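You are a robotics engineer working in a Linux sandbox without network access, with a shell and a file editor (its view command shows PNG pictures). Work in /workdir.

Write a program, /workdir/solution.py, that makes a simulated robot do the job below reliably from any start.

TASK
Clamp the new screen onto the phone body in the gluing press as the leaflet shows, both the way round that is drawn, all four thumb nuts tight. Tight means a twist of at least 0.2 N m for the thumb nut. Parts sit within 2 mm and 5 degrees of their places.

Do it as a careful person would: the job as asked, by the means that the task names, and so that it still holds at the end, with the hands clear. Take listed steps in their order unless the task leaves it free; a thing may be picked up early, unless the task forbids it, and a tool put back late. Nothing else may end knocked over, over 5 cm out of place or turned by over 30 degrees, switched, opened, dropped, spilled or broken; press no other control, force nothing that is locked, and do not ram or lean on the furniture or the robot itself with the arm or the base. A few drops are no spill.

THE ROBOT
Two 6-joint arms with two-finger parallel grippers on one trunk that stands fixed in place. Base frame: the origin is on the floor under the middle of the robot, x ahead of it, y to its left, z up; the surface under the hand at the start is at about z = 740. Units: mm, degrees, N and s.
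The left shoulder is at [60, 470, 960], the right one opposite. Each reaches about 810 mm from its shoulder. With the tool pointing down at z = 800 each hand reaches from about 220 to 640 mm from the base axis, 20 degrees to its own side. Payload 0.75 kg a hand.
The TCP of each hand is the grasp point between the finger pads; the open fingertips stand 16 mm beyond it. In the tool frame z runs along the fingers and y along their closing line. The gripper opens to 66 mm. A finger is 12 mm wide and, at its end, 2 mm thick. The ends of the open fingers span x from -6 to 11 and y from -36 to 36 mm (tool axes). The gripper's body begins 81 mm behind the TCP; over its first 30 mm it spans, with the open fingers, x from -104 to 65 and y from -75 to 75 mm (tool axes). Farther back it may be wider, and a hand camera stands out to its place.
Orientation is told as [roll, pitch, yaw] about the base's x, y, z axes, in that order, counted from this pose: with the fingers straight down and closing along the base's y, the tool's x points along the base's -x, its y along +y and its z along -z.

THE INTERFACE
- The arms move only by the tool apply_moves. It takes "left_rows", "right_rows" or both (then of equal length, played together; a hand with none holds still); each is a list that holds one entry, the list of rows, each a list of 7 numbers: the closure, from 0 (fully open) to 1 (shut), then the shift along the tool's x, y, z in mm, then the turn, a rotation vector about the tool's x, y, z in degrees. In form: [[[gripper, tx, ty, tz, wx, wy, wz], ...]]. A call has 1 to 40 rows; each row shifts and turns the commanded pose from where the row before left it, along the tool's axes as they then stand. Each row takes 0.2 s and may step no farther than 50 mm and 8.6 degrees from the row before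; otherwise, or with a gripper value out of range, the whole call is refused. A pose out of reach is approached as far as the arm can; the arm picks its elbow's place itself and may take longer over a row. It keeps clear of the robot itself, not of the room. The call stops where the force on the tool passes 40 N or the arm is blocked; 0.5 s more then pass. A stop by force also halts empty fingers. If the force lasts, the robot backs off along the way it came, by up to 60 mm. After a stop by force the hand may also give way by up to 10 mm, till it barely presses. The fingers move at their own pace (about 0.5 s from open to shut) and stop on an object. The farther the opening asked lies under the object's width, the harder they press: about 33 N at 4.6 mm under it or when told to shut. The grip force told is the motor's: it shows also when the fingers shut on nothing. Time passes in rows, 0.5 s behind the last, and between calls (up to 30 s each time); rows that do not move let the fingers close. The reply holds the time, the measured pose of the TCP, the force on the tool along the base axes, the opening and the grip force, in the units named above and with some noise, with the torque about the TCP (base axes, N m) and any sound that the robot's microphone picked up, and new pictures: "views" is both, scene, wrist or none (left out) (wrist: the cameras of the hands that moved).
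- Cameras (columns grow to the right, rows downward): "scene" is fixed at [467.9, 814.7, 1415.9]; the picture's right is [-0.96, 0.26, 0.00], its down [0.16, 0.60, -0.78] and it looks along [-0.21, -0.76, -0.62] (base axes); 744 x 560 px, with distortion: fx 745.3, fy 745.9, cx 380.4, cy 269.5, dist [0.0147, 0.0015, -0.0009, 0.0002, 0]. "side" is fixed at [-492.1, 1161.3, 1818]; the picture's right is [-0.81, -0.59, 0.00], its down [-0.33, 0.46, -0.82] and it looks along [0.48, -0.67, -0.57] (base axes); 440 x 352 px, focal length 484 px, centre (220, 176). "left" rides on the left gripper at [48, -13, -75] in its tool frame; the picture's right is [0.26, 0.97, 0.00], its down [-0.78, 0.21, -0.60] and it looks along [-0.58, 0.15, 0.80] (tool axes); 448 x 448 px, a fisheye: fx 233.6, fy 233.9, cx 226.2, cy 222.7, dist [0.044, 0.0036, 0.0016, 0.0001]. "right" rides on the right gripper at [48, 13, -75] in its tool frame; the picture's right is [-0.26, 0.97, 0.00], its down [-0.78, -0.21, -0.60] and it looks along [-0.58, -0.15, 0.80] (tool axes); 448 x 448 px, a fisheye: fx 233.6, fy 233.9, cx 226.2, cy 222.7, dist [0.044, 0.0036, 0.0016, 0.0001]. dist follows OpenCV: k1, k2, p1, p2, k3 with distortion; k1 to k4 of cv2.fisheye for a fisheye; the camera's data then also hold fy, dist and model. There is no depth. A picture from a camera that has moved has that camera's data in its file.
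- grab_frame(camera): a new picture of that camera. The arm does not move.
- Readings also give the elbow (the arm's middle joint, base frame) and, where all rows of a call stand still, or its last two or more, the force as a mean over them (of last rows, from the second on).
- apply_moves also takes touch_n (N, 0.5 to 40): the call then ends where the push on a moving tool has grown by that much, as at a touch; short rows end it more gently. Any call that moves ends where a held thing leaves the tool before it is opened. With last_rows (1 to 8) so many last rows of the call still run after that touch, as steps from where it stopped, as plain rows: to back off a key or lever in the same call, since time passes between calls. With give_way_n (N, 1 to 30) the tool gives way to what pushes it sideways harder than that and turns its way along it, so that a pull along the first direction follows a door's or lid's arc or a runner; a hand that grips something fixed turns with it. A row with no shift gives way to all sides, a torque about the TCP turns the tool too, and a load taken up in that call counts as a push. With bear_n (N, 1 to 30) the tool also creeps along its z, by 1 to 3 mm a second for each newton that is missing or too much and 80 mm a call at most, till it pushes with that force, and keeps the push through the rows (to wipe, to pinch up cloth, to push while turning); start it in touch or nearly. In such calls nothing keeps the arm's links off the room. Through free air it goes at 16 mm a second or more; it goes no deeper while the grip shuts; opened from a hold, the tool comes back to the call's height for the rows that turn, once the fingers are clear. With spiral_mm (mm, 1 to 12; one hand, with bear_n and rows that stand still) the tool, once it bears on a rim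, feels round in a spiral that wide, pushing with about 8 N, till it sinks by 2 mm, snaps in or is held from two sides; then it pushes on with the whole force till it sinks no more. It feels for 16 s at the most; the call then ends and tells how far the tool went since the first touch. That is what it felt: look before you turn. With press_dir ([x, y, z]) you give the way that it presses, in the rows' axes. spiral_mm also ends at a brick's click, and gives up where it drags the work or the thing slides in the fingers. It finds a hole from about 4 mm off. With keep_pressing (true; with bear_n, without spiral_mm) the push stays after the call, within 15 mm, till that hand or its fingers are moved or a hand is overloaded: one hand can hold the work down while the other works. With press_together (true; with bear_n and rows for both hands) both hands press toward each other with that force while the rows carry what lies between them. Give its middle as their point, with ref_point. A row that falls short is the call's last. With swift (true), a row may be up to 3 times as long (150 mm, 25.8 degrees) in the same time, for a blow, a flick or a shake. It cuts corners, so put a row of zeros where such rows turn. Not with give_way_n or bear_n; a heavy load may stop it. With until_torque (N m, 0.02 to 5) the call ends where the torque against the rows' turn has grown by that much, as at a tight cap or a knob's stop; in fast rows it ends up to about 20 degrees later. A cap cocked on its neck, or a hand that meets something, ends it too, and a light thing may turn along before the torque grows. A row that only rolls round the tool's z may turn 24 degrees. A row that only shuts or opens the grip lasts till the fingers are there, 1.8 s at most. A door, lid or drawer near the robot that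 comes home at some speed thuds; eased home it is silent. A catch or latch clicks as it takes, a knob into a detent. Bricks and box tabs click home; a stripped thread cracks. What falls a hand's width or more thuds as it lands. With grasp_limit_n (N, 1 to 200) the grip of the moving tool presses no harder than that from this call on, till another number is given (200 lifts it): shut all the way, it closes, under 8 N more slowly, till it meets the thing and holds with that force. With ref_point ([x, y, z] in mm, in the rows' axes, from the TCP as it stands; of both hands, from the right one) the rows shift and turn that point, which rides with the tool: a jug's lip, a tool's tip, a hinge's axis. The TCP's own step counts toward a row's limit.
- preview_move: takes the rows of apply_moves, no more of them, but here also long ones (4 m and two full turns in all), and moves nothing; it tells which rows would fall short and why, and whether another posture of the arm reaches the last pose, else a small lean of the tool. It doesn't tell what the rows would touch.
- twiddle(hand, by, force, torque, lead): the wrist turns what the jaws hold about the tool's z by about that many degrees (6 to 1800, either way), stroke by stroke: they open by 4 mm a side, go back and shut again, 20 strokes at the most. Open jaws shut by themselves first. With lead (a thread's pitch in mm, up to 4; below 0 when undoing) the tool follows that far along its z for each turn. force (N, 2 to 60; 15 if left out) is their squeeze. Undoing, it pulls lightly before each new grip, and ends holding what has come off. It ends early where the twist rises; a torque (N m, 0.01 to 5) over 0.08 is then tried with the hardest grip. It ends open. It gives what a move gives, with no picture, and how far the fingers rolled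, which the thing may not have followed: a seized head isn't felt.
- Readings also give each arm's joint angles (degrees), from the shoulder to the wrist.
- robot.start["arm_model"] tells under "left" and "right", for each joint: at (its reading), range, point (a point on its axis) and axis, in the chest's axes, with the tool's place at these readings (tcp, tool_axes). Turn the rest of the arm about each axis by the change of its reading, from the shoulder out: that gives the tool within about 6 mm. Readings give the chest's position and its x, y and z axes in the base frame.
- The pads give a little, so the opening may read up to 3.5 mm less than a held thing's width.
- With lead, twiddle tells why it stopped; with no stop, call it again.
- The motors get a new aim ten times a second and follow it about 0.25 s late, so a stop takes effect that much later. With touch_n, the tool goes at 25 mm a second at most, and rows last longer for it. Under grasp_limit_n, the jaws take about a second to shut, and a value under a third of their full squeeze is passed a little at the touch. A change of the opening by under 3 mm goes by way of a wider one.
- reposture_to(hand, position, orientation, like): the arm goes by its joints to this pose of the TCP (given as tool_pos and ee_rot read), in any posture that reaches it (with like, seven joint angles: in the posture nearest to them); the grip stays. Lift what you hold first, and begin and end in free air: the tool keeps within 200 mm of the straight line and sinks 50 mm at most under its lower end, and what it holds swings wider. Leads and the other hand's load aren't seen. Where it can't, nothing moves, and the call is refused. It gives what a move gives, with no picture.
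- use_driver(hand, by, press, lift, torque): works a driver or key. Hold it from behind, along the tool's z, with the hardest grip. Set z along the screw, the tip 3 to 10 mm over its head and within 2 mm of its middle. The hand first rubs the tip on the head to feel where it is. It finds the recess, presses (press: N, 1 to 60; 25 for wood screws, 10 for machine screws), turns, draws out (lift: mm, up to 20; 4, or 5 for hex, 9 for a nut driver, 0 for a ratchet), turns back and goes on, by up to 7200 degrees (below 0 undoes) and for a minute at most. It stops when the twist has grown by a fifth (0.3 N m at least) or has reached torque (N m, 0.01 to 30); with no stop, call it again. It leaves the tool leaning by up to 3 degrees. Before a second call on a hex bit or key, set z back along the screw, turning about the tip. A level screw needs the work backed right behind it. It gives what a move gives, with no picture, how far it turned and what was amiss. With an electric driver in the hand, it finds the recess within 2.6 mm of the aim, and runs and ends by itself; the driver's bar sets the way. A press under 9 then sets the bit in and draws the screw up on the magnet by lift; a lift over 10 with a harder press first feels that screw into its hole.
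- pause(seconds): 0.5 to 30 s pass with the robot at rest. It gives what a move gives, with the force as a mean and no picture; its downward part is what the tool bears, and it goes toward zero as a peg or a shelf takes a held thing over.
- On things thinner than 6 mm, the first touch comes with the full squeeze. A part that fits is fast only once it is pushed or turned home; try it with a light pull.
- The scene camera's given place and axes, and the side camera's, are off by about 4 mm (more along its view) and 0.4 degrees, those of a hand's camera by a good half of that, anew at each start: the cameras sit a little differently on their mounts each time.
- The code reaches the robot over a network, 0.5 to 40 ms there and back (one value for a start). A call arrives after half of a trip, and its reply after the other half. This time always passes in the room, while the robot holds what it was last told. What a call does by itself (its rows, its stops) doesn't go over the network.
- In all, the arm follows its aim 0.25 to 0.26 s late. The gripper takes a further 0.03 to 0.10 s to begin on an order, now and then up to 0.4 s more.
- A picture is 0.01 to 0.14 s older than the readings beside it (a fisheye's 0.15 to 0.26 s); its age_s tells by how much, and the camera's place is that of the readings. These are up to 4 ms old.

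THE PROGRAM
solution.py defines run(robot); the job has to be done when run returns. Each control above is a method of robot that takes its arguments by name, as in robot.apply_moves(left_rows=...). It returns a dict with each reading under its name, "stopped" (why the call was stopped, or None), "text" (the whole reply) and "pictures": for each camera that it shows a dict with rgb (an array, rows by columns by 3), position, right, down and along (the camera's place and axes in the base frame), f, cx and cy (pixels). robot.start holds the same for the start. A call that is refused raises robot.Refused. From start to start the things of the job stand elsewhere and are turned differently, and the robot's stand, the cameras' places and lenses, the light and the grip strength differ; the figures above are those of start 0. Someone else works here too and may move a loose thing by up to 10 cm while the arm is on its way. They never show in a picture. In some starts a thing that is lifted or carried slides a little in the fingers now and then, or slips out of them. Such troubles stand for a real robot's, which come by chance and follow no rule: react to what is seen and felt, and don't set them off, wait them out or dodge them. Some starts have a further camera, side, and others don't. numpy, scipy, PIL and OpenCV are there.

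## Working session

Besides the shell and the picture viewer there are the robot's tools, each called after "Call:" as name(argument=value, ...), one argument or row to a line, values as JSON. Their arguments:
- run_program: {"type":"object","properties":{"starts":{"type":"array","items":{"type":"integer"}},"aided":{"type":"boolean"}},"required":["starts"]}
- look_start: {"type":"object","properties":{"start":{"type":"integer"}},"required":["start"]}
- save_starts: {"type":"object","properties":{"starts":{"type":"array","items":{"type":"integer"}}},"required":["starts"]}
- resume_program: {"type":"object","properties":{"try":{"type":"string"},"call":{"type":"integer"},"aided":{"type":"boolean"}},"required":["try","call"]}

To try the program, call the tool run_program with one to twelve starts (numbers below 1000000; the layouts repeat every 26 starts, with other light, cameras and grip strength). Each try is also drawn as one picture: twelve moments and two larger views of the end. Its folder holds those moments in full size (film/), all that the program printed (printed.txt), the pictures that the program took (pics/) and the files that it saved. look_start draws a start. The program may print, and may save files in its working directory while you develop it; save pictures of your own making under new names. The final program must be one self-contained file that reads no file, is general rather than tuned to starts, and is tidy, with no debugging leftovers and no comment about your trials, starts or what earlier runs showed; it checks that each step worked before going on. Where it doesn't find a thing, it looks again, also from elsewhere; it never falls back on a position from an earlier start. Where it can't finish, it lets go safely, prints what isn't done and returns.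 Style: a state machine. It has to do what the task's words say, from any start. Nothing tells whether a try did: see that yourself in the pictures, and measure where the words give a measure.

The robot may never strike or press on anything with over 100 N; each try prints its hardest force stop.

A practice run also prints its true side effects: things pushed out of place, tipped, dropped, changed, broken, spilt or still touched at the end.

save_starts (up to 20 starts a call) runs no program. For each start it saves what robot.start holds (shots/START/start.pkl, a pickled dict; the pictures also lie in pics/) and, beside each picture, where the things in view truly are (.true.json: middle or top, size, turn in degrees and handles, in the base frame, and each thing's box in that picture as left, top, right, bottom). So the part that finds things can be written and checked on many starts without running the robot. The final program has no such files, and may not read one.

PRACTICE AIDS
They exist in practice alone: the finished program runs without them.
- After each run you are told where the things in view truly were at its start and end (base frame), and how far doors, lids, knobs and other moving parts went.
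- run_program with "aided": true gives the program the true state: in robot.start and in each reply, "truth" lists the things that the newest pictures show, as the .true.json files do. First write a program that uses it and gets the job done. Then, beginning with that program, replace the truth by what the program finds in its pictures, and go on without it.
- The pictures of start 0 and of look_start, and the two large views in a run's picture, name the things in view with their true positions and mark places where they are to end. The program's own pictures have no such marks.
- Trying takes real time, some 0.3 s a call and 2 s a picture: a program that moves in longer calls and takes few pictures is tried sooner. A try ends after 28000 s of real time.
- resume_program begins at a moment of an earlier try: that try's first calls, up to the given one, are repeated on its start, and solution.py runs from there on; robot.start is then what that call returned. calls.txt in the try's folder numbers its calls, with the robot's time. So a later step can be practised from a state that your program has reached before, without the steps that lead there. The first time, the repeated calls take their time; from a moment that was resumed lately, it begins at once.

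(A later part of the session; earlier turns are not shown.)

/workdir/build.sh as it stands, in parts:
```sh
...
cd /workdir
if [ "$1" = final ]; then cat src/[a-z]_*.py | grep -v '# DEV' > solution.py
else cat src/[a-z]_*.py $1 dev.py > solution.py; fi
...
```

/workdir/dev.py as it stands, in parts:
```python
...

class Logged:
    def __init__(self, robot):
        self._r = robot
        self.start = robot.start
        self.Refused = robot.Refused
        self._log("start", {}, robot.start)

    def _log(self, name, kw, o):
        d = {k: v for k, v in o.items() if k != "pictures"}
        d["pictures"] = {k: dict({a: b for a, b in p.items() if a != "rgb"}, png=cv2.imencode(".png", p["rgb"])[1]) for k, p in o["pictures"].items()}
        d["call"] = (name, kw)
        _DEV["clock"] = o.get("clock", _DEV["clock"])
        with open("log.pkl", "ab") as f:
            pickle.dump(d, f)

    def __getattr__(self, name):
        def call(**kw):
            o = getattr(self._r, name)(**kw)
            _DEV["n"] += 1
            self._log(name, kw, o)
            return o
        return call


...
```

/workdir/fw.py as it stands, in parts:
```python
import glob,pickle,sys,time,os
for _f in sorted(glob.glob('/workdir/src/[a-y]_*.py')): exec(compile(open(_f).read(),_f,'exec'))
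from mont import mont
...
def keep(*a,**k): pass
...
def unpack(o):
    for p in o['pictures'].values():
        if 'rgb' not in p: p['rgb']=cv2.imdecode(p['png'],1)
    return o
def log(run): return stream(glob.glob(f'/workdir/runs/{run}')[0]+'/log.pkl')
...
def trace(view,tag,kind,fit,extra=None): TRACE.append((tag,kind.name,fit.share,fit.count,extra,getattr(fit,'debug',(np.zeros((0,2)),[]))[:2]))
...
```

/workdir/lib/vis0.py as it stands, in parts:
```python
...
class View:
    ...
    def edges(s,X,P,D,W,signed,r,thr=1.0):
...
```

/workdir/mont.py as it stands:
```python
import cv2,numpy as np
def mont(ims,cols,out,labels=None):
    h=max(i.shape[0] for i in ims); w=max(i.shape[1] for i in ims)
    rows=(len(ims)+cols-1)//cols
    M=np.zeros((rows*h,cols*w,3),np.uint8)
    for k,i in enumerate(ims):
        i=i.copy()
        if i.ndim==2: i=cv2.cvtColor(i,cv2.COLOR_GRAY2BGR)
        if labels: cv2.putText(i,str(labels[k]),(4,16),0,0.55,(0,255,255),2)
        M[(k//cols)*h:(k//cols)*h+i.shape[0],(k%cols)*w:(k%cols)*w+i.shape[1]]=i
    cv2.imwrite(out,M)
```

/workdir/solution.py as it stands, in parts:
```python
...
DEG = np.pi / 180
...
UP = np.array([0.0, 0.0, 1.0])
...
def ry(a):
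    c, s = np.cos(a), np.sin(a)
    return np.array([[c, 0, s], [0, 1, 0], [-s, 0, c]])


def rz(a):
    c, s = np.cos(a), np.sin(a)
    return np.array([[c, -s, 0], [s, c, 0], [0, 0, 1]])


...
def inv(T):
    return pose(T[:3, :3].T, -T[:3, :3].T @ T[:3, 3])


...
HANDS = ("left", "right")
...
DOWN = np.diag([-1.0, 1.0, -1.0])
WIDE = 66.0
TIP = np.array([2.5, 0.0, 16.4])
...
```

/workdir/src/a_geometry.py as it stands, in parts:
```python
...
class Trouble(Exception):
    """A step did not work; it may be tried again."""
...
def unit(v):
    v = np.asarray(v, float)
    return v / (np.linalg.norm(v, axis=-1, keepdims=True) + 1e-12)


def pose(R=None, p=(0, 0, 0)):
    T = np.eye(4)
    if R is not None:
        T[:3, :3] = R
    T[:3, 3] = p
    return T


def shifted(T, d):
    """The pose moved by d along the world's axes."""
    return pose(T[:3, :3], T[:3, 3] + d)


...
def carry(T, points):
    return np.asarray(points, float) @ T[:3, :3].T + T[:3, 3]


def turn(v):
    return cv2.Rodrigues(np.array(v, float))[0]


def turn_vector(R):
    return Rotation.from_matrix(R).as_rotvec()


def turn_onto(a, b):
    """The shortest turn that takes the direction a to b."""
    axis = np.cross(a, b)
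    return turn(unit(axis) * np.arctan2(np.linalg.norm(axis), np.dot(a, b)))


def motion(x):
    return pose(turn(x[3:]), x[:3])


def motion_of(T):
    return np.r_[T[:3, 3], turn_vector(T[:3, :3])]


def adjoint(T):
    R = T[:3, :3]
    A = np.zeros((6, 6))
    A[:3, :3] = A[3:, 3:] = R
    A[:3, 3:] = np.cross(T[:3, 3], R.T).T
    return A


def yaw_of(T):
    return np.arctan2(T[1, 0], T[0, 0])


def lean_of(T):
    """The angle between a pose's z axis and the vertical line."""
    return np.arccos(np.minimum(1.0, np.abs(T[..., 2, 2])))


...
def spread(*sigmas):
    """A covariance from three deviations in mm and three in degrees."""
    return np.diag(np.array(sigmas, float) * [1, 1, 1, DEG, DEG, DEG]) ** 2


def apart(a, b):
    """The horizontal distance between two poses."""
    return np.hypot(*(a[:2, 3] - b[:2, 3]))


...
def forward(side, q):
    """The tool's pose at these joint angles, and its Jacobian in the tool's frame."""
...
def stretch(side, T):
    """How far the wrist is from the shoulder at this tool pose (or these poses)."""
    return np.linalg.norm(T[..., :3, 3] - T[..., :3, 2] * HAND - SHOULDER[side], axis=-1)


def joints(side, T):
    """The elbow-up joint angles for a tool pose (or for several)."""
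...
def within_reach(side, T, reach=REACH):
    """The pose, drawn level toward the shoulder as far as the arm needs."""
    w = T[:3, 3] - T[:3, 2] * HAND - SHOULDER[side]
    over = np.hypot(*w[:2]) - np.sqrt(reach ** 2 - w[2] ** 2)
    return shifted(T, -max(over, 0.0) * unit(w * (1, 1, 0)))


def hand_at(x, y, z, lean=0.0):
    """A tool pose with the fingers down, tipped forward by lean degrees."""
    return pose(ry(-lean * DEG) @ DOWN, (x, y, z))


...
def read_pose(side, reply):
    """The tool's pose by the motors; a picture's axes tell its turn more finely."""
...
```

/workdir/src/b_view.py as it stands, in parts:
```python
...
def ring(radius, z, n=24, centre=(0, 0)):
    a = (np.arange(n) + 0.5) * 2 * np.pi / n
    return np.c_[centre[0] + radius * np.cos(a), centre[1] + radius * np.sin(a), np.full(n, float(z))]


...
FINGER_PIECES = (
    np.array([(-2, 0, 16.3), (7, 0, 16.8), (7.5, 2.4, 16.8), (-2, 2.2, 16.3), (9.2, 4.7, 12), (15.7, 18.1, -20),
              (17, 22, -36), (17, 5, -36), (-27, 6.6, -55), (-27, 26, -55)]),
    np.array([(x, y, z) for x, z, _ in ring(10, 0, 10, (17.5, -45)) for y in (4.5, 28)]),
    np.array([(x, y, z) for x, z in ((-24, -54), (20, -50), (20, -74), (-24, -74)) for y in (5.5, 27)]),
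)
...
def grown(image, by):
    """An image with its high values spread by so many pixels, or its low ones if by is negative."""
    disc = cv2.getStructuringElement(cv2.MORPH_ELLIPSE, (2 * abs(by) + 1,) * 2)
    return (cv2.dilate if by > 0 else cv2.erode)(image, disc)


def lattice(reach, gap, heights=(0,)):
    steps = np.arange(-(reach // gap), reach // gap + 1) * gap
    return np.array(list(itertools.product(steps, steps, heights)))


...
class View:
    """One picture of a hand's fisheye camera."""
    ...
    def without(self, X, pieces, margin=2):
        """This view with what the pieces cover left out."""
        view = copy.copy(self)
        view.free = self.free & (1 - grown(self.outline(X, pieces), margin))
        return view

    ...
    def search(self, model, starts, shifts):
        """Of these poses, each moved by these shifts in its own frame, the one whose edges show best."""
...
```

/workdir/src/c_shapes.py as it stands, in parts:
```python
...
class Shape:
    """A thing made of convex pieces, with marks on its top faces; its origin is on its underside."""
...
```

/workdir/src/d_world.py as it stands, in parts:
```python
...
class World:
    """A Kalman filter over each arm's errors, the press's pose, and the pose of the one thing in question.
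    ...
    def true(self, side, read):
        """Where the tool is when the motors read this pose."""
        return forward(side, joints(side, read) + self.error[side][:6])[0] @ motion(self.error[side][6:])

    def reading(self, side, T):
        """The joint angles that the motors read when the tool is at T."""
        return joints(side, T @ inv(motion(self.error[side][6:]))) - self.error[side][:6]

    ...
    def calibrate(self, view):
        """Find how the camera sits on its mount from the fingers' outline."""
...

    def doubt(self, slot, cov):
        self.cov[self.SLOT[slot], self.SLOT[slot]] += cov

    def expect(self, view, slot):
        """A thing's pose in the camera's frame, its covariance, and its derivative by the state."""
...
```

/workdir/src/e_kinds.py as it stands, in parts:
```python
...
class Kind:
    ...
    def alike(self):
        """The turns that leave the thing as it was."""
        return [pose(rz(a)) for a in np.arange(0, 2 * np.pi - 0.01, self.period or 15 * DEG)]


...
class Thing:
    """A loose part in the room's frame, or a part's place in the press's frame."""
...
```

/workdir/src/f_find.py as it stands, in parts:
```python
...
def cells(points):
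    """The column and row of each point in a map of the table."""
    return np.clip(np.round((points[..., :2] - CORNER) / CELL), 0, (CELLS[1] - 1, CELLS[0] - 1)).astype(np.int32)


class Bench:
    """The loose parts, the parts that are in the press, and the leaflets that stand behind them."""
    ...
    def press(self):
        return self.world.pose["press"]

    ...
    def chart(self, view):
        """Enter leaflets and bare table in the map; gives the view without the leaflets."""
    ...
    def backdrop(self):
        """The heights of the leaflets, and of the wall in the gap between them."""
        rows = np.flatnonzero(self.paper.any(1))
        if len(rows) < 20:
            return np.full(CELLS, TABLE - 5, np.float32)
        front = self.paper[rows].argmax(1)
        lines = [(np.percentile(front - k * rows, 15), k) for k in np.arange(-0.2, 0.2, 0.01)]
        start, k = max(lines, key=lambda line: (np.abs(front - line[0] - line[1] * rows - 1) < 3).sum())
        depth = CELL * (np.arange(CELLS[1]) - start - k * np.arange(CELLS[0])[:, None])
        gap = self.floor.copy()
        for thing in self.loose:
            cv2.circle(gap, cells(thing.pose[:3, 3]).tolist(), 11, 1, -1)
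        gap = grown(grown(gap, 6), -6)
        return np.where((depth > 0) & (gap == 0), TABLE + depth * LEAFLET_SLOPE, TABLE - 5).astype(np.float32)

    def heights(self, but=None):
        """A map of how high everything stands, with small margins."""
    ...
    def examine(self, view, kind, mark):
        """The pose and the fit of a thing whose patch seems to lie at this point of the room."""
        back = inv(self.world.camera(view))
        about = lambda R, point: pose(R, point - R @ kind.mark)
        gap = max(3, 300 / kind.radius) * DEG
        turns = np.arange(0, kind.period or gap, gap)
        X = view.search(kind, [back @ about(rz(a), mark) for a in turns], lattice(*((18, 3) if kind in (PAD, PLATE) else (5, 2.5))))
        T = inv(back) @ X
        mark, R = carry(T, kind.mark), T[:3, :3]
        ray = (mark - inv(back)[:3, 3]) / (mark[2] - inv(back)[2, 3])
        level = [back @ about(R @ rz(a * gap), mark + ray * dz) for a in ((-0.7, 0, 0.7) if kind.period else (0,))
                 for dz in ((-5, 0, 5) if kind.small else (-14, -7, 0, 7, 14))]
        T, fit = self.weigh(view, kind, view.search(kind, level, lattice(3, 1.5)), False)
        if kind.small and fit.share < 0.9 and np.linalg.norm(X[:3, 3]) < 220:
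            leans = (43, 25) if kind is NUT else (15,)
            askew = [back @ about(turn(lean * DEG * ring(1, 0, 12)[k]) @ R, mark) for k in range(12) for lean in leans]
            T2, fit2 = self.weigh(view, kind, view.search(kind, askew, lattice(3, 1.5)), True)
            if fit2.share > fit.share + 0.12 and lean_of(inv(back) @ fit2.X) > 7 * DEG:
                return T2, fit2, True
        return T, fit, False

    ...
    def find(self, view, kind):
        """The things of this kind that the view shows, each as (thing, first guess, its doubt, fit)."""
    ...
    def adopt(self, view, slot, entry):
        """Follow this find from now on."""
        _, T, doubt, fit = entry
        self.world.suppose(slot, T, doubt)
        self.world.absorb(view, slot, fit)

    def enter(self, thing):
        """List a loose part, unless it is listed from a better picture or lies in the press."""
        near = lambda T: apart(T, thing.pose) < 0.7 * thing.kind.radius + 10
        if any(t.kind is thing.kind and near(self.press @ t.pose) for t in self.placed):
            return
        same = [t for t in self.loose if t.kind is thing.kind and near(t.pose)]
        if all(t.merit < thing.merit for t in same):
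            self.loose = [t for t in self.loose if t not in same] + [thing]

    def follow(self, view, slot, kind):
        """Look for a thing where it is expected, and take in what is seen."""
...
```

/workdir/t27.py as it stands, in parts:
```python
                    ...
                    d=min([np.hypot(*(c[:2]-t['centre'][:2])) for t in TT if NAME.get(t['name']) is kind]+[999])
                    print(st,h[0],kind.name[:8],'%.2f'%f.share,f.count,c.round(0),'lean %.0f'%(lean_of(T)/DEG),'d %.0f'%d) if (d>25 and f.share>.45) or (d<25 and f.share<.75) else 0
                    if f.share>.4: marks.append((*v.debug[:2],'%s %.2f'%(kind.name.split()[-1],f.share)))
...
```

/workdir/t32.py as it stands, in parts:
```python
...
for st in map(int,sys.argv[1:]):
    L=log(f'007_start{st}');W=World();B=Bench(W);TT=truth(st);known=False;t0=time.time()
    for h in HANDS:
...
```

View /workdir/v/a.png

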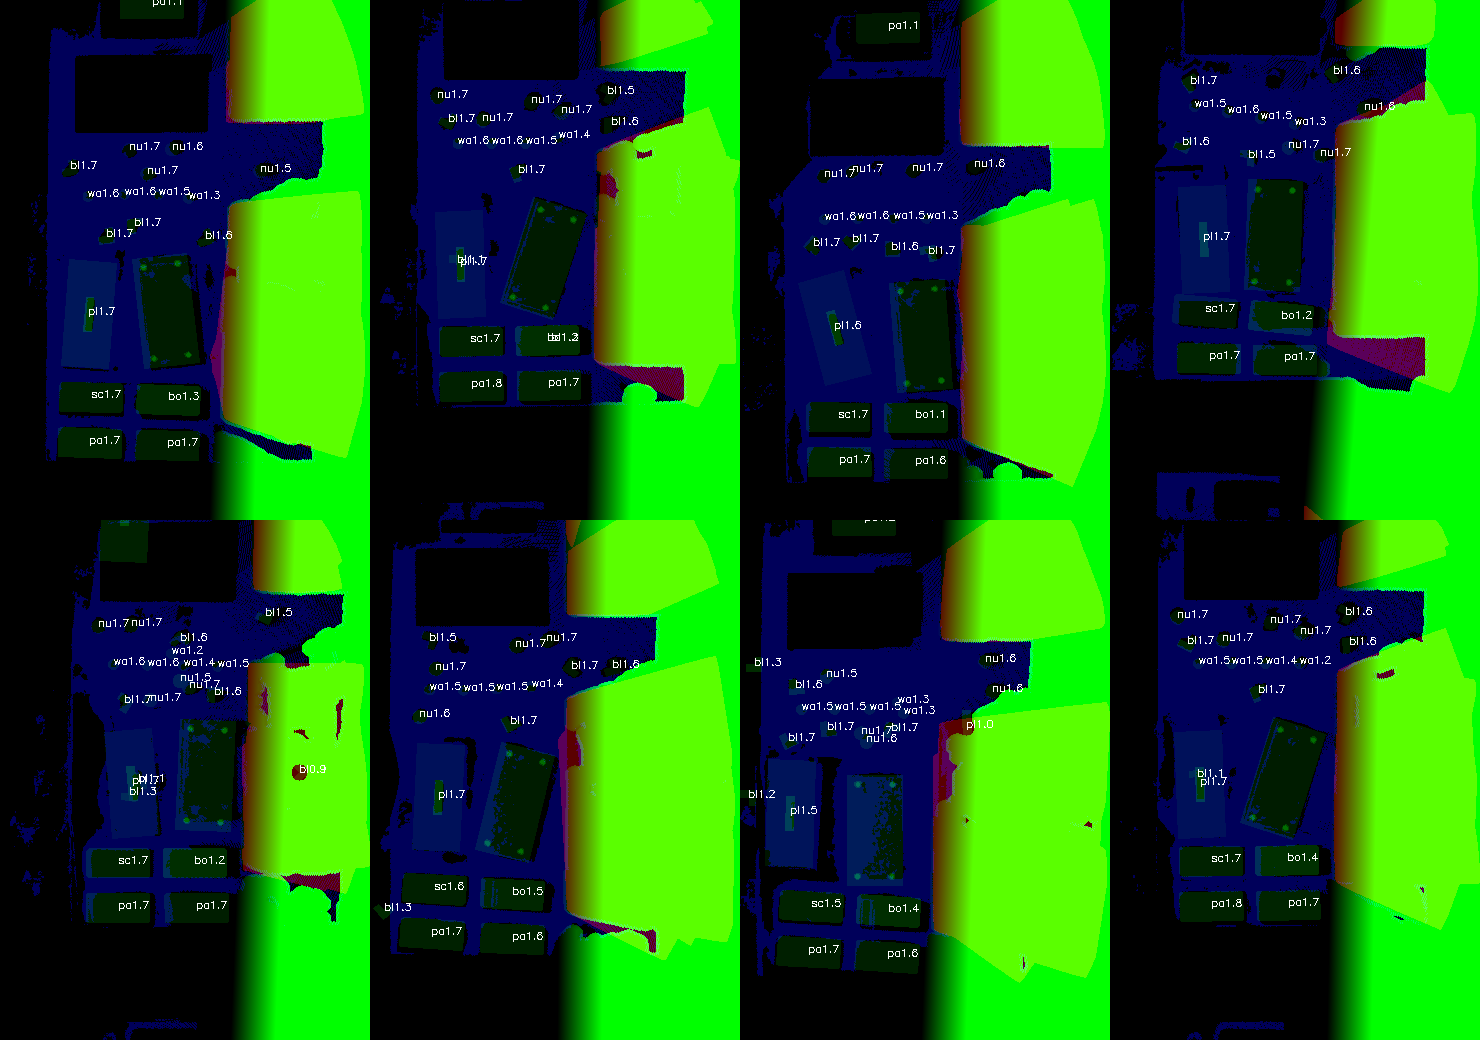

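```bash
cd /workdir; cat > src/g_arm.py <<'E'


# ---------------------------------------------------------------- moving an arm

def way(side, start, goal, n):
    """Poses on the straight way, easing in and out; the wrist rolls within its range."""
    roll = joints(side, start)[5], joints(side, goal)[5]
    for k in range(1, n + 1):
        s = k / n
        s = 0.3 * s + 0.7 * s * s * (3 - 2 * s)
        T = pose(turn_onto(start[:3, 2], unit(start[:3, 2] * (1 - s) + goal[:3, 2] * s)) @ start[:3, :3],
                 start[:3, 3] * (1 - s) + goal[:3, 3] * s)
        T = within_reach(side, T, REACH + 5)
        yield T @ pose(rz(roll[0] * (1 - s) + roll[1] * s - joints(side, T)[5]))


class Arm:
    """One arm.  Its joints sag and stick, so each command is led by what the joint has been seen to lag."""
    STICK = np.array([0.13, 0.68, 0.45, 0.14, 0.23, 0.13]) * DEG
    CAUTION = np.array([0.5, 0.0, 4.0, 0.3, 0.3, 0.05]) / DEG

    def __init__(self, robot, side, world):
        self.robot, self.side, self.world = robot, side, world
        self.sag = np.array([0.0, -0.9, -0.2, 0.0, -0.05, 0.0]) * DEG
        self.closure = 0.0
        self.take(robot.start)
        self.command, self.in_step = self.read, False

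    @property
    def tool(self):
        return self.world.true(self.side, self.read)

    def take(self, reply):
        self.reply = reply
        self.read = read_pose(self.side, reply)
        self.opening = reply[self.side + "_opening"]
        self.world.travel(self.side, self.read)

    def get_in_step(self):
        """In free air, make the commanded pose known again."""
        if not self.in_step:
            rpy = Rotation.from_matrix(self.command[:3, :3] @ DOWN).as_euler("xyz", degrees=True)
            self.take(self.robot.reposture_to(hand=self.side, position=self.command[:3, 3].tolist(),
                                              orientation=rpy.tolist(), like=self.reply[self.side + "_joint angles"]))
            self.in_step = True

    def send(self, poses, look=False, **options):
        """Command these poses in turn."""
        rows, last = [], self.command
        for T in poses:
            step = motion_of(inv(last) @ T)
            n = int(max(np.linalg.norm(step[:3]) / 48, np.linalg.norm(step[3:]) / (8.4 * DEG))) + 1
            for k in range(1, n + 1):
                here = last @ motion(step * k / n)
                move = motion_of(inv(rows[-1][0] if rows else last) @ here)
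                rows.append((here, [self.closure, *move[:3].tolist(), *(move[3:] / DEG).tolist()]))
            last = T
        for first in range(0, len(rows), 40):
            batch = rows[first:first + 40]
            views = "wrist" if look and first + 40 >= len(rows) else "none"
            self.take(self.robot.apply_moves(**{self.side + "_rows": [[row for _, row in batch]]}, views=views, **options))
            self.command = batch[-1][0]
            if self.reply["stopped"]:
                self.command, self.in_step = self.read, False
                raise Trouble(f"the {self.side} arm was stopped: {self.reply['stopped']}")

    def lag(self):
        return joints(self.side, self.command) - joints(self.side, self.read)

    def move(self, *goals, speed=220.0, look=False, free=True):
        """Go by these poses at no more than speed (mm/s); free tells that the way ends out of touch."""
        side = self.side
        start, q, lead = self.tool, joints(side, self.read), self.lag()
        first, anchor, heading, poses = q, q.copy(), np.zeros(6), []
        for goal in goals:
            swing = np.linalg.norm(turn_vector(start[:3, :3].T @ goal[:3, :3]))
            swing = max(swing, np.abs(joints(side, goal) - joints(side, start))[5])
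            n = int(1.35 * max(np.linalg.norm(goal[:3, 3] - start[:3, 3]) / (0.2 * speed), swing / (8 * DEG))) + 1
            for T in way(side, start, goal, n):
                q = self.world.reading(side, T)
                moved = np.abs(q - anchor) > 0.15 * DEG
                heading[moved], anchor[moved] = np.sign(q - anchor)[moved], q[moved]
                lead = np.where(heading == 0, np.clip(lead, self.sag - self.STICK, self.sag + self.STICK),
                                self.sag + heading * self.STICK)
                poses.append(forward(side, q + lead)[0])
            start = goal
        self.send(poses + poses[-1:] * look, look)
        if free and self.in_step:
            off = self.lag() - self.sag
            slid = (np.abs(q - first) > 1.5 * DEG) & (heading == np.sign(q - first))
            self.sag += 0.5 * (off - np.where(slid, heading * self.STICK, np.clip(off, -self.STICK, self.STICK)))

    def miss(self, goal, point):
        """The shift of a point of the tool and the turn (mm, degrees; the room's axes) that are left to the goal."""
        tool = self.tool
        return np.r_[carry(goal, point) - carry(tool, point), turn_vector(goal[:3, :3] @ tool[:3, :3].T) / DEG]

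    def leverage(self, point):
        """How each joint shifts a point of the tool and turns the tool, in the units of miss."""
        R, J = self.tool[:3, :3], forward(self.side, joints(self.side, self.read))[1]
        return np.vstack([R @ (J[:3] + np.cross(J[3:].T, point).T), R @ J[3:] / DEG])

    def step_joints(self, step, look=False):
        """Turn the joints by these small angles; those with none keep their command."""
        q, old = joints(self.side, self.read), joints(self.side, self.command)
        sliding = q + step + self.sag + np.sign(step) * (self.STICK - 0.05 * DEG)
        new = np.where(step > 0, np.maximum(old + 0.7 * step, sliding), np.minimum(old + 0.7 * step, sliding))
        new = np.where(step == 0, old, new)
        self.send([forward(self.side, (old + new) / 2)[0]] + [forward(self.side, new)[0]] * (1 + look), look)

    def aim(self, goal, point, across, lean=2.0, yaw=1.0, tries=6):
        """Correct till the shoulder alone, lowering the tool, would bring the point within these bounds of the goal."""
        bounds = np.array([across, across, 0.1, lean, lean, yaw])
        for attempt in range(tries + 1):
            J, miss = self.leverage(point), self.miss(goal, point)
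            left = (miss - J[:, 1] * miss[2] / J[2, 1]) / bounds
            worst = max(np.hypot(*left[:2]), np.hypot(*left[3:5]), abs(left[5]))
            note("   aim", attempt, left * bounds, "height %.1f" % -miss[2])  # DEV
            if worst <= 1 or attempt == tries:
                return worst <= 1
            J = J / bounds[:, None]
            step = np.linalg.lstsq(np.vstack([J, np.diag(self.CAUTION)]), np.r_[miss / bounds, np.zeros(6)], rcond=None)[0]
            step[np.linalg.norm(J[[0, 1, 3, 4, 5]], axis=0) * np.abs(step) < 0.25] = 0
            step[1] = 0
            self.step_joints(step)

    def lower(self, goal, point, slack=0.7, push=5.0):
        """Lower the point to the goal's height by the shoulder; tells whether it got there before being held up."""
        pushed = 0.0
        for _ in range(12):
            left, rate = -self.miss(goal, point)[2], -self.leverage(point)[2, 1]
            note("   lower: left %.1f pushed %.1f" % (left, pushed), self.miss(goal, point)[:2])  # DEV
            if left <= slack or pushed >= push:
                break
            self.step_joints(np.array([0, min(max(0.85 * left, 1.5), 4.0), 0, 0, 0, 0]) / rate)
            pushed = (self.lag() - self.sag - self.STICK)[1] * rate
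        return -self.miss(goal, point)[2] <= slack

    def jaws(self, opening, look=False, **options):
        """Open or shut to this width."""
        self.closure = float(np.clip(1 - opening / WIDE, 0, 1))
        self.send([self.command] * (1 + look), look, **options)

    def view(self):
        """The hand camera's picture of the present moment."""
        if self.side not in self.reply["pictures"]:
            self.take({**self.reply, "pictures": self.robot.grab_frame(camera=self.side)["pictures"]})
        return View(self.side, self.reply)
E
cat > src/h_plan.py <<'E'


# ---------------------------------------------------------------- choosing grasps and ways

LEANS = np.array([0, 7, -7, 14, -14, 21, -21, 27, -27, 33, -33, 39, -39, 45, -45]) * DEG


def slab(xs, ys, zs, gap=9):
    axes = [np.linspace(lo, hi, int((hi - lo) / gap) + 2) for lo, hi in (xs, ys)]
    return np.array(list(itertools.product(*axes, zs)))


def wireframe(pieces, gap):
    """Points along all the edges of convex pieces."""
    return np.vstack([Shape([piece], gap, 0).edges.point for piece in pieces] + list(pieces))


FINGER = np.vstack([wireframe(FINGER_PIECES[:1], 5), wireframe(FINGER_PIECES[1:], 12)])
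PALM = np.vstack([slab((-22, 22), (-75, 75), (-78,)), slab((-104, 0), (-28, 28), (-81,)), slab((0, 68), (-32, 32), (-72,)),
                  slab((-125, 70), (-30, 30), (-125,), 30), slab((-30, 30), (-78, 78), (-120,), 25),
                  ring(55, -160, 12), ring(55, -200, 12)])


def hand_points(opening):
    return np.vstack([(FINGER + (0, opening / 2, 0)) * (1, s, 1) for s in (1, -1)] + [PALM])


def gape(width):
    """How far the fingers open round a thing of this width."""
    return min(width + 13, WIDE)


def clearance(heights, poses, points):
    """For each pose, the least height of these points over the map."""
    p = points @ poses[:, :3, :3].transpose(0, 2, 1) + poses[:, None, :3, 3]
    spots = cells(p)
    return (p[..., 2] - heights[spots[..., 1], spots[..., 0]]).min(1)


@functools.lru_cache(None)
def grasps(kind):
    """The tool's pose in the thing's frame for each grip and lean, and the widths."""
    low, high = kind.band
    poses = []
    for (x, y, yaw, _), lean in itertools.product(kind.grips, LEANS):
        depth = ((high - low) / 2 - 5 * abs(np.sin(lean))) / np.cos(lean)
        R = rz(yaw * DEG) @ ry(lean) @ DOWN
        poses.append(pose(R, (x, y, (low + high) / 2) - R @ (TIP - (1.5 * (kind is NUT), 0, depth))))
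    return np.array(poses), np.repeat([grip[3] for grip in kind.grips], len(LEANS))


class Planner:
    """Judges tool poses against the arms' reach and a map of heights."""

    def __init__(self, world, heights):
        self.world = world
        self.tight, self.roomy = grown(heights, 1), grown(heights, 4)

    def cost(self, side, poses, widths, floor):
        """What speaks against each of these tool poses: lean, wrist roll, stretch and lack of room."""
        cost = np.full(len(poses), np.inf)
        q = joints(side, poses) - self.world.error[side][:6]
        far = stretch(side, poses)
        able = (far < REACH) & (np.abs(q[:, 3]) < 100 * DEG) & (np.abs(q[:, 5]) < 165 * DEG) & (np.abs(q[:, 4] - 70 * DEG) < 48 * DEG)
        for width in np.unique(widths[able]):
            k = np.flatnonzero(able & (widths == width))
            points = hand_points(gape(width))
            tight, roomy = (clearance(np.where(h > floor + 1, h, 0), poses[k], points) for h in (self.tight, self.roomy))
            cost[k] = np.where(tight < 1, np.inf, (lean_of(poses[k]) / (20 * DEG)) ** 2 + (q[k, 5] / (200 * DEG)) ** 2
                               + np.clip((far[k] - REACH + 12) / 12, 0, 1) ** 2 + 1.5 * np.clip(1 - roomy / 10, 0, 1))
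        return cost

    def takes(self, kind, T):
        """The cost of each grasp of a thing at T, for each arm."""
        poses, widths = grasps(kind)
        return np.array([self.cost(side, T @ poses, widths, carry(T, kind.corners)[:, 2].min()) for side in HANDS])

    def puts(self, kind, T):
        """The cost of each grasp for setting a thing down at T, turned as suits best."""
        if kind.period:
            return np.min([self.takes(kind, T @ A) for A in kind.alike()], axis=0)
        return np.tile(self.takes(kind, T).reshape(2, -1, len(LEANS)).min(1), len(kind.grips))

    def best_hold(self, side, kind, T, hold, width):
        """The tool pose that sets a held thing down at T, and its cost."""
        poses = np.array([T @ A @ inv(hold) for A in kind.alike()])
        cost = self.cost(side, poses, np.full(len(poses), width), T[2, 3])
        return poses[cost.argmin()], cost.min()

    def route(self, side, start, goal, points):
        """Poses that lead up, across and down to the goal with these points of the tool in the clear."""
        for z in np.arange(min(start[2, 3], goal[2, 3]), 1000, 6):
            a, b = (within_reach(side, shifted(T, max(0, z - T[2, 3]) * UP), REACH + 3) for T in (start, goal))
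            if clearance(self.roomy, np.array([a, *way(side, a, b, 24)]), points).min() > 12:
                break
        return [T for T, end in ((a, start), (b, goal)) if T[2, 3] > end[2, 3] + 1] + [goal]
E
cat > src/i_job.py <<'E'


# ---------------------------------------------------------------- the job

@dataclass
class Plan:
    """One carry: a thing, the arm and grasp for it, and a place in the press or a spot to take it anew from."""
    cost: float
    thing: Thing
    side: str
    grasp: np.ndarray
    width: float
    place: Thing = None
    spot: np.ndarray = None


class Job:
    """A state machine: each state is a method that returns the next."""
    PARK = {"left": hand_at(280, 380, 960), "right": hand_at(280, -380, 960)}
    RELAY_COST = 7.0

    def __init__(self, robot):
        self.robot = robot
        self.world = World()
        self.bench = Bench(self.world)
        self.arms = {side: Arm(robot, side, self.world) for side in HANDS}
        self.arm = self.plan = self.hold = None
        self.parked, self.shelves = set(), []
        self.press_known, self.surveys, self.troubles, self.looks = False, 0, 0, 0

    def run(self):
        state = self.begin
        while state:
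            note("STATE", state.__name__)  # DEV
            try:
                state = state()
            except Trouble as trouble:
                note("TROUBLE", trouble, show=True)  # DEV
                self.troubles += 1
                state = self.recover if self.troubles < 6 else None

    # ------------------------------------------------------------ helpers

    def open_places(self):
        return next((left for step in STEPS for left in [[p for p in step if p not in self.bench.placed]] if left), [])

    def planner(self, but=None):
        return Planner(self.world, self.bench.heights(but))

    def travel(self, goal, look=False):
        """Go to a pose over everything that is in the way."""
        arm, points = self.arm, hand_points(max(self.arm.opening, WIDE * (1 - self.arm.closure)))
        if self.hold is not None:
            points = np.vstack([points, carry(self.hold, wireframe(self.plan.thing.kind.pieces, 10))])
        self.parked.discard(arm.side)
        arm.move(*self.planner().route(arm.side, arm.tool, within_reach(arm.side, goal, REACH + 3), points), look=look)
        arm.get_in_step()

    def use(self, side):
        """Work with this arm from now on; the other keeps out of its way."""
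        for other in HANDS:
            if other != side and other not in self.parked:
                self.arm = self.arms[other]
                self.arm.closure = 0.0
                self.travel(self.PARK[other])
                self.parked.add(other)
        self.arm = self.arms.get(side)

    def see(self):
        return self.bench.see(self.arm.view())

    def see_press(self, view):
        """Take in where the press stands, with what hides it left out."""
        bench = self.bench
        if self.press_known:
            X = self.world.expect(view, "press")[0]
            hiding = POSTS + [carry(t.pose, piece) for t in bench.placed for piece in t.kind.patch if t.kind is PLATE]
            hiding += [carry(t.pose, piece) for t in bench.placed for piece in t.kind.pieces if t.kind is not PLATE]
            if bench.follow(view.without(X, hiding), "press", PRESS):
                return True
        found = bench.find(view, PRESS)
        if found and found[0][3].share > 0.7 and found[0][3].count > 110:
            bench.adopt(view, "press", found[0])
            self.press_known = True
            return True
        return False

    def see_hold(self, view, doubt):
        """Take in how the thing sits in the fingers; gives the view without it."""
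        kind, mount = self.plan.thing.kind, self.world.mount[self.arm.side]
        if abs(self.arm.opening - self.plan.width + 1) > 4.5:
            self.hold = None
            raise Trouble(f"the {kind.name} is not in the fingers")
        X0 = inv(mount) @ self.hold
        fit = view.fit(kind, X0, doubt, view.search(kind, [X0], lattice(4.5, 1.5, (-3, 0, 3))), (4, 3, 2, 2))
        trace(view, "hold", kind, fit, motion_of(inv(X0) @ fit.X))  # DEV
        if fit.share > 0.5:
            self.hold = mount @ fit.X
        return view.without(inv(mount) @ self.hold, kind.patch if kind is PLATE else kind.pieces)

    # ------------------------------------------------------------ states

    def begin(self):
        for side, arm in self.arms.items():
            self.bench.calibrated[side] = self.world.calibrate(View(side, self.robot.start))
            arm.get_in_step()
        return self.survey

    def survey(self):
        """Look over the table with both hands' cameras, from other places each time."""
        bench = self.bench
        self.surveys += 1
        if self.surveys > 5:
            return None
        dx, dy = ((0, 0), (30, 50), (-40, -50), (40, -60), (-30, 70))[(self.surveys - 1) % 5]
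        bench.loose = []
        for side, stands in (("left", ((-70, 0, 12), (-130, 190, 5), (-50, 190, 15))),
                             ("right", ((-70, -70, 15), (-140, -220, 5), (-30, -270, 20)))):
            self.use(side)
            self.arm.closure = 0.0
            for x, y, lean in stands:
                x0, y0 = bench.press[:2, 3] if self.press_known else (480, 60)
                self.travel(hand_at(x0 + x + dx, y0 + y + dy, 915, lean), look=True)
                view = self.see()
                self.see_press(view)
                view = bench.chart(view)
                for kind in PARTS:
                    for entry in bench.find(view, kind):
                        bench.enter(entry[0])
        wanted = [place.kind for step in STEPS for place in step if place not in bench.placed]
        ranked = sorted(bench.loose, key=lambda thing: -thing.merit)
        bench.loose = [thing for kind in PARTS for thing in [t for t in ranked if t.kind is kind][:wanted.count(kind)]]
        note("loose", [(t.kind.name[-5:], t.pose[:3, 3].round().tolist(), round(t.merit, 1)) for t in bench.loose])  # DEV
        return self.choose if self.press_known else self.survey

    def spots(self, kind):
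        """Where a thing may be set down to be taken anew: on the plate or where it lay, or on a free stand."""
        if not kind.small:
            return [T @ A for shelf, T in self.shelves if shelf is PAD for A in PAD.alike()]
        beds = [t.pose @ pose(p=(0, 0, 8)) for t in self.bench.loose if t.kind is PLATE]
        beds += [T for shelf, T in self.shelves if shelf is PLATE]
        turns = np.arange(12 if kind.period else 1) * 30 * DEG
        spots = [T @ pose(rz(a), (x, 0, 0)) for T in beds[:1] for x in (-72, 72) for a in turns]
        return [T for T in spots if all(apart(T, t.pose) > 45 for t in self.bench.loose if t.kind.small)]

    def best_plan(self, things):
        """The cheapest carry of one of these things to an open place, directly or by way of a spot."""
        kind, plans = things[0].kind, []
        poses, widths = grasps(kind)
        planner = self.planner()
        puts = [(2 * planner.puts(kind, self.bench.press @ place.pose), place) for place in self.open_places()]
        onward = np.min([cost for cost, _ in puts], axis=0)
        relays = [(planner.puts(kind, T) + self.RELAY_COST + (planner.takes(kind, T) + onward).min(), T) for T in self.spots(kind)]
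        for thing in things:
            take = self.planner(but=thing).takes(kind, thing.pose)
            for costs, place, spot in [(c, p, None) for c, p in puts] + [(c, None, T) for c, T in relays]:
                arm, k = np.unravel_index((take + costs).argmin(), take.shape)
                plans.append(Plan((take + costs)[arm, k], thing, HANDS[arm], poses[k], widths[k], place, spot))
        plan = min(plans, key=lambda plan: plan.cost)
        note("plan", kind.name, plan.thing.pose[:3, 3], plan.side, "cost %.1f lean %.0f width %.0f" % (plan.cost, lean_of(plan.grasp) / DEG, plan.width), "place" if plan.place else "spot", (plan.place.pose if plan.place else plan.spot)[:2, 3])  # DEV
        return plan

    def choose(self):
        places = self.open_places()
        if not places:
            return self.finish
        things = [thing for thing in self.bench.loose if thing.kind is places[0].kind]
        self.plan, self.looks = things and self.best_plan(things), 0
        return self.approach if things and self.plan.cost < np.inf else self.survey

    def approach(self):
        """Look at the thing from just above, and plan anew with what is seen."""
        plan, bench = self.plan, self.bench
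        thing = plan.thing
        self.use(plan.side)
        self.arm.closure = 0.0
        self.travel(shifted(thing.pose @ plan.grasp, 50 * UP), look=True)
        view = self.see()
        found = [entry for entry in bench.find(view, thing.kind) if apart(entry[0].pose, thing.pose) < 32]
        if not found:
            bench.loose.remove(thing)
            return self.choose
        bench.adopt(view, "thing", found[0])
        note("   found off by", self.world.pose["thing"][:3, 3] - thing.pose[:3, 3], "lean %.0f" % (lean_of(self.world.pose["thing"]) / DEG))  # DEV
        if not thing.kind.period:
            yaw = yaw_of(thing.pose) - yaw_of(self.world.pose["thing"])
            self.world.respin("thing", yaw)
        thing.pose = self.world.pose["thing"]
        self.plan = self.best_plan([thing])
        self.looks += 1
        if self.plan.cost == np.inf:
            raise Trouble(f"the {thing.kind.name} is out of reach")
        return self.grasp if self.plan.side == plan.side else self.approach

    def grasp(self):
        """Come down round the thing, close on it and lift it."""
        plan, arm, world = self.plan, self.arm, self.world
        thing, kind = plan.thing, plan.thing.kind
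        goal = lambda: world.pose["thing"] @ plan.grasp
        arm.closure = 1 - gape(plan.width) / WIDE
        above = shifted(goal(), (kind.band[1] - kind.band[0] + 12) * UP)
        if np.linalg.norm(turn_vector(above[:3, :3].T @ arm.tool[:3, :3])) > 20 * DEG:
            self.travel(above, look=True)
        else:
            arm.move(above, look=True)
        if not self.bench.follow(self.see(), "thing", kind):
            raise Trouble(f"the {kind.name} is not where it was")
        thing.pose = world.pose["thing"]
        arm.move(shifted(goal(), 7 * UP), speed=60)
        arm.aim(goal(), TIP, across=1.2, lean=2.0, yaw=2.0)
        arm.lower(goal(), TIP, push=3)
        lying = inv(arm.tool) @ thing.pose
        arm.jaws(0)
        note("   gripped", arm.opening, motion_of(plan.grasp @ lying) / [1, 1, 1, DEG, DEG, DEG])  # DEV
        self.hold = inv(plan.grasp)
        self.bench.loose.remove(thing)
        arm.move(within_reach(arm.side, shifted(arm.tool, 28 * UP), REACH + 3), speed=80, look=True)
        self.see_hold(self.see(), spread(2, 2, 2, 2.5, 2.5, 2.5 if kind.period else 0.01))
        if not kind.small:
            self.shelves.append((kind, thing.pose))
        return self.insert if plan.place else self.lay_down

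    def lay_down(self):
        """Set the thing on its spot, to be taken anew."""
        plan, arm = self.plan, self.arm
        kind = plan.thing.kind
        goal, _ = self.planner().best_hold(arm.side, kind, plan.spot, self.hold, plan.width)
        foot = self.hold[:3, 3]
        self.travel(shifted(goal, 22 * UP))
        arm.move(shifted(goal, 7 * UP), speed=60)
        arm.aim(goal, foot, across=2.5, lean=2.5, yaw=4)
        arm.lower(shifted(goal, -8 * UP), foot, push=3)
        note("   laid at", arm.miss(goal, foot))  # DEV
        self.bench.loose.append(Thing(kind, arm.tool @ self.hold))
        self.let_go()
        self.plan = self.best_plan(self.bench.loose[-1:])
        return self.approach if self.plan.cost < np.inf else self.choose

    def let_go(self, look=False):
        arm = self.arm
        arm.step_joints(np.zeros(6)) if False else None
        arm.jaws(gape(self.plan.width))
        self.hold = None
        arm.move(within_reach(arm.side, shifted(arm.tool, 35 * UP), REACH + 3), speed=80, look=look)

    def insert(self):
        """Bring the thing over its place, aim it by eye, and lower it."""
        plan, arm, bench = self.plan, self.arm, self.bench
        kind, place = plan.thing.kind, plan.place
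        tool, cost = self.planner().best_hold(arm.side, kind, bench.press @ place.pose, self.hold, plan.width)
        seat = inv(bench.press) @ tool @ self.hold
        goal = lambda z: shifted(bench.press @ seat @ inv(self.hold), (z - seat[2, 3]) * UP)
        slip = spread(2, 2, 2, 3, 3, 3 if kind.period else 0.01)
        self.travel(goal(kind.gate + 25), look=True)
        if not self.see_press(self.see_hold(self.see(), slip)):
            raise Trouble("the press is not to be seen")
        for attempt in range(5):
            arm.move(within_reach(arm.side, goal(kind.gate + 7), REACH + 3), speed=60, look=True)
            self.see_press(self.see_hold(self.see(), slip))
            foot = self.hold[:3, 3]
            arm.aim(goal(kind.gate), foot, across=0.7, lean=2.0 if kind.small else 1.0, yaw=2.0 if kind.small else 0.4)
            if arm.lower(goal(max(kind.gate - 4, seat[2, 3])), foot):
                break
            note("   stuck on the gate", arm.miss(goal(kind.gate), foot))  # DEV
            self.see_press(self.see_hold(self.see(), slip))  # DEV
            note("   seen", arm.miss(goal(kind.gate), self.hold[:3, 3]))  # DEV
            arm.move(within_reach(arm.side, goal(kind.gate + 16), REACH + 3), speed=60)
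        else:
            raise Trouble(f"the {kind.name} does not go into its place")
        if kind is NUT:
            return self.screw
        if kind.gate - seat[2, 3] > 9:
            arm.move(goal(seat[2, 3] + 2), speed=30, free=False)
        arm.lower(goal(seat[2, 3] - 3), foot, push=4)
        note("   seated", arm.miss(goal(seat[2, 3]), foot))  # DEV
        self.let_go(look=True)
        return self.check

    def check(self):
        """See that the thing sits in its place."""
        plan, bench = self.plan, self.bench
        kind, place = plan.thing.kind, plan.place
        bench.placed.append(place)
        view = self.see()
        self.see_press(view)
        X = self.world.expect(view, "press")[0]
        X0 = X @ place.pose
        fit = view.without(X, POSTS, 1).fit(kind, X0, spread(2, 2, 2, 3, 3, 3 if kind.period else 0.01), reaches=(5, 3, 2, 2))
        trace(view, "check", kind, fit, motion_of(inv(X0) @ fit.X))  # DEV
        self.troubles = 0
        return self.choose

    def recover(self):
        arm = self.arm
        arm.move(within_reach(arm.side, shifted(arm.tool, 30 * UP)), speed=60)
        arm.get_in_step()
        return self.survey if self.hold is None else None

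    def finish(self):
        self.use(None)


def run(robot):
    Job(robot).run()
E
python - <<'E'
s=open('/workdir/src/d_world.py').read()
s=s.replace('''    def doubt(self''','''    def respin(self, slot, angle):
        """Turn the frame of a round thing about its own axis."""
        k, A = self.SLOT[slot], adjoint(pose(rz(-angle)))
        self.pose[slot] = self.pose[slot] @ pose(rz(angle))
        self.cov[k] = A @ self.cov[k]
        self.cov[:, k] = self.cov[:, k] @ A.T

    def doubt(self''')
open('/workdir/src/d_world.py','w').write(s)
s=open('/workdir/src/f_find.py').read()
s=s.replace("if kind.small and fit.share < 0.9 and np.linalg.norm(X[:3, 3]) < 220:","if kind.small and fit.share < (0.9 if np.linalg.norm(X[:3, 3]) < 220 else 0.65 * (kind is NUT)):")
s=s.replace("< 0.7 * thing.kind.radius + 10","< 0.5 * thing.kind.radius + 22")
s=s.replace('''        gap = grown(grown(gap, 6), -6)
''','''        gap = grown(grown(grown(gap, 6), -14), 8)
''')
open('/workdir/src/f_find.py','w').write(s)
s=open('/workdir/dev.py').read()
s=s.replace('''class Logged:''','''def trace(view, tag, kind, fit, extra=None):
    if tag != "find":
        note("   " + tag, kind.name, "%.2f" % fit.share, fit.count, extra / [1, 1, 1, DEG, DEG, DEG])
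    keep("trace", what=tag, kind=kind.name, side=view.side, share=fit.share, count=fit.count, extra=extra, X=fit.X,
         marks=getattr(fit, "debug", (np.zeros((0, 2)), []))[:2])


class Logged:''')
open('/workdir/dev.py','w').write(s)
s=open('/workdir/fw.py').read()
s=s.replace("src/[a-y]_*.py","src/[a-z]_*.py")
open('/workdir/fw.py','w').write(s)
E
sed -i '/arm.step_joints(np.zeros(6)) if False/d' src/i_job.py
cat > t33.py <<'E'
exec(open('fw.py').read())
def note(*a,**k): print(*a)
class R: pass
for st in map(int,sys.argv[1:]):
    L=log(f'007_start{st}');r=R();r.start=unpack(L[0]);J=Job(r);W=J.world;B=J.bench
    for h in HANDS:
        B.calibrated[h]=W.calibrate(View(h,unpack(L[0])))
        V=[o for o in L[1:] if h in o['pictures']][:4]
        for o in [V[2],V[3],V[0],V[1]]:
            v=View(h,unpack(o));W.travel(h,v.read);v=B.see(v);J.see_press(v);v=B.chart(v)
            for kind in PARTS:
                for e in B.find(v,kind): B.enter(e[0])
    wanted = [place.kind for step in STEPS for place in step]
    ranked = sorted(B.loose, key=lambda thing: -thing.merit)
    B.loose = [thing for kind in PARTS for thing in [t for t in ranked if t.kind is kind][:wanted.count(kind)]]
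    print('start',st,B.press[:2,3]);t0=time.time()
    while J.open_places():
        k=J.open_places()[0].kind;th=[t for t in B.loose if t.kind is k]
        if not th: print('none');break
        p=J.best_plan(th)
        if p.cost==np.inf: B.loose.remove(p.thing);B.placed.append(J.open_places()[0]);continue
        B.loose.remove(p.thing)
        if not k.small: J.shelves.append((k,p.thing.pose))
        if p.place: B.placed.append(p.place)
        else: B.loose.append(Thing(k,p.spot))
    print(time.time()-t0)
E
python t33.py 14 22
```

```text
start 14 [570.22  10.24]
plan corner block [ 519.19 -259.8   738.51] right cost 4.3 lean 21 width 29 place [ 63.4 -29.4]
plan corner block [ 407.93 -135.31  740.95] right cost 9.1 lean 0 width 13 spot [417.11 -45.69]
plan corner block [417.11 -45.69 747.74] left cost 1.8 lean 14 width 29 place [-63.4 -29.4]
plan corner block [ 587.66 -153.06  740.08] right cost 17.0 lean 7 width 29 spot [417.11 -45.69]
plan corner block [417.11 -45.69 747.74] left cost 9.5 lean 27 width 13 place [-63.4  29.4]
plan corner block [ 689.85 -309.72  740.97] right cost 18.9 lean 14 width 13 spot [417.11 -45.69]
plan corner block [417.11 -45.69 747.74] right cost 10.6 lean 27 width 13 place [63.4 29.4]
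plan silicone pad [395.58 275.08 751.7 ] left cost inf lean 0 width 58 place [0. 0.]
plan phone body [548.61 185.39 754.51] left cost inf lean 0 width 58 place [0. 0.]
plan screen [395.44 185.31 754.05] left cost 15.9 lean 45 width 58 place [0. 0.]
plan silicone pad [552.16 275.25 749.74] left cost inf lean 0 width 58 place [0. 0.]
plan pressure plate [423.08  25.99 739.16] left cost 16.5 lean 45 width 15 place [0. 0.]
plan washer [ 525.44 -209.2   747.45] right cost 1.3 lean 7 width 20 place [ 92.  -34.3]
plan washer [ 594.6  -208.55  747.54] right cost 5.5 lean 27 width 20 place [92.  34.3]
plan washer [ 453.49 -210.74  749.33] right cost 8.5 lean 0 width 20 spot [417.18 -45.76]
plan washer [417.18 -45.76 739.74] left cost 1.5 lean 14 width 20 place [-92.  -34.3]
plan washer [ 385.66 -211.29  751.68] right cost 10.4 lean 0 width 20 spot [417.18 -45.76]
plan washer [417.18 -45.76 739.74] left cost 3.4 lean 21 width 20 place [-92.   34.3]
plan thumb nut [ 537.22 -166.61  739.17] right cost 1.2 lean 7 width 26 place [ 92.  -34.3]
plan thumb nut [ 459.38 -140.88  738.19] right cost 5.6 lean 27 width 26 place [92.  34.3]
plan thumb nut [ 355.99 -287.57  736.2 ] right cost 8.5 lean 0 width 26 spot [417.18 -45.76]
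plan thumb nut [417.18 -45.76 739.74] left cost 1.5 lean 14 width 26 place [-92.  -34.3]
plan thumb nut [ 421.23 -290.81  736.16] right cost 10.4 lean 0 width 26 spot [417.18 -45.76]
plan thumb nut [417.18 -45.76 739.74] left cost 3.4 lean 21 width 26 place [-92.   34.3]
11.428689956665039
start 22 [449.22  64.23]
plan corner block [439.86 -93.88 743.42] right cost 0.9 lean 7 width 13 place [ 63.4 -29.4]
plan corner block [ 278.51 -260.69  732.68] right cost 7.9 lean 27 width 29 place [63.4 29.4]
plan corner block [ 563.   -204.84  735.52] right cost 9.3 lean 21 width 29 spot [298.85 -17.72]
plan corner block [298.85 -17.72 748.72] left cost 0.1 lean 0 width 13 place [-63.4 -29.4]
plan corner block [ 643.14 -205.54  734.68] left cost inf lean 0 width 29 place [-63.4  29.4]
plan silicone pad [443.95 337.02 751.02] left cost 0.1 lean 0 width 58 place [0. 0.]
plan phone body [443.39 247.75 751.63] left cost 0.6 lean 0 width 58 place [0. 0.]
plan screen [288.27 237.41 753.03] left cost 0.5 lean 0 width 58 place [0. 0.]
plan silicone pad [282.88 327.3  751.59] left cost 0.1 lean 0 width 58 place [0. 0.]
plan pressure plate [295.76  54.21 740.68] left cost 0.1 lean 0 width 15 place [0. 0.]
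plan washer [ 345.28 -160.85  748.23] right cost 0.0 lean 0 width 20 place [ 92.  -34.3]
plan washer [ 481.07 -167.93  747.43] right cost 1.5 lean 14 width 20 place [92.  34.3]
plan washer [ 278.18 -161.02  748.44] left cost 3.7 lean 21 width 20 place [-92.   34.3]
plan washer [ 412.37 -162.68  746.02] right cost 7.0 lean 0 width 20 spot [298.84 -17.72]
plan washer [298.84 -17.72 740.72] left cost 0.0 lean 0 width 20 place [-92.  -34.3]
plan thumb nut [ 258.79 -107.28  744.06] right cost 0.0 lean 0 width 26 place [ 92.  -34.3]
plan thumb nut [ 512.67 -259.59  735.59] right cost 1.5 lean 14 width 26 place [92.  34.3]
plan thumb nut [ 450.92 -248.73  736.13] right cost 7.0 lean 0 width 26 spot [298.84 -17.72]
plan thumb nut [298.84 -17.72 740.72] left cost 0.0 lean 0 width 26 place [-92.  -34.3]
plan thumb nut [ 290.83 -202.78  738.29] right cost 7.0 lean 0 width 26 spot [298.84 -17.72]
plan thumb nut [298.84 -17.72 740.72] left cost 0.0 lean 0 width 26 place [-92.   34.3]
12.147348880767822
```

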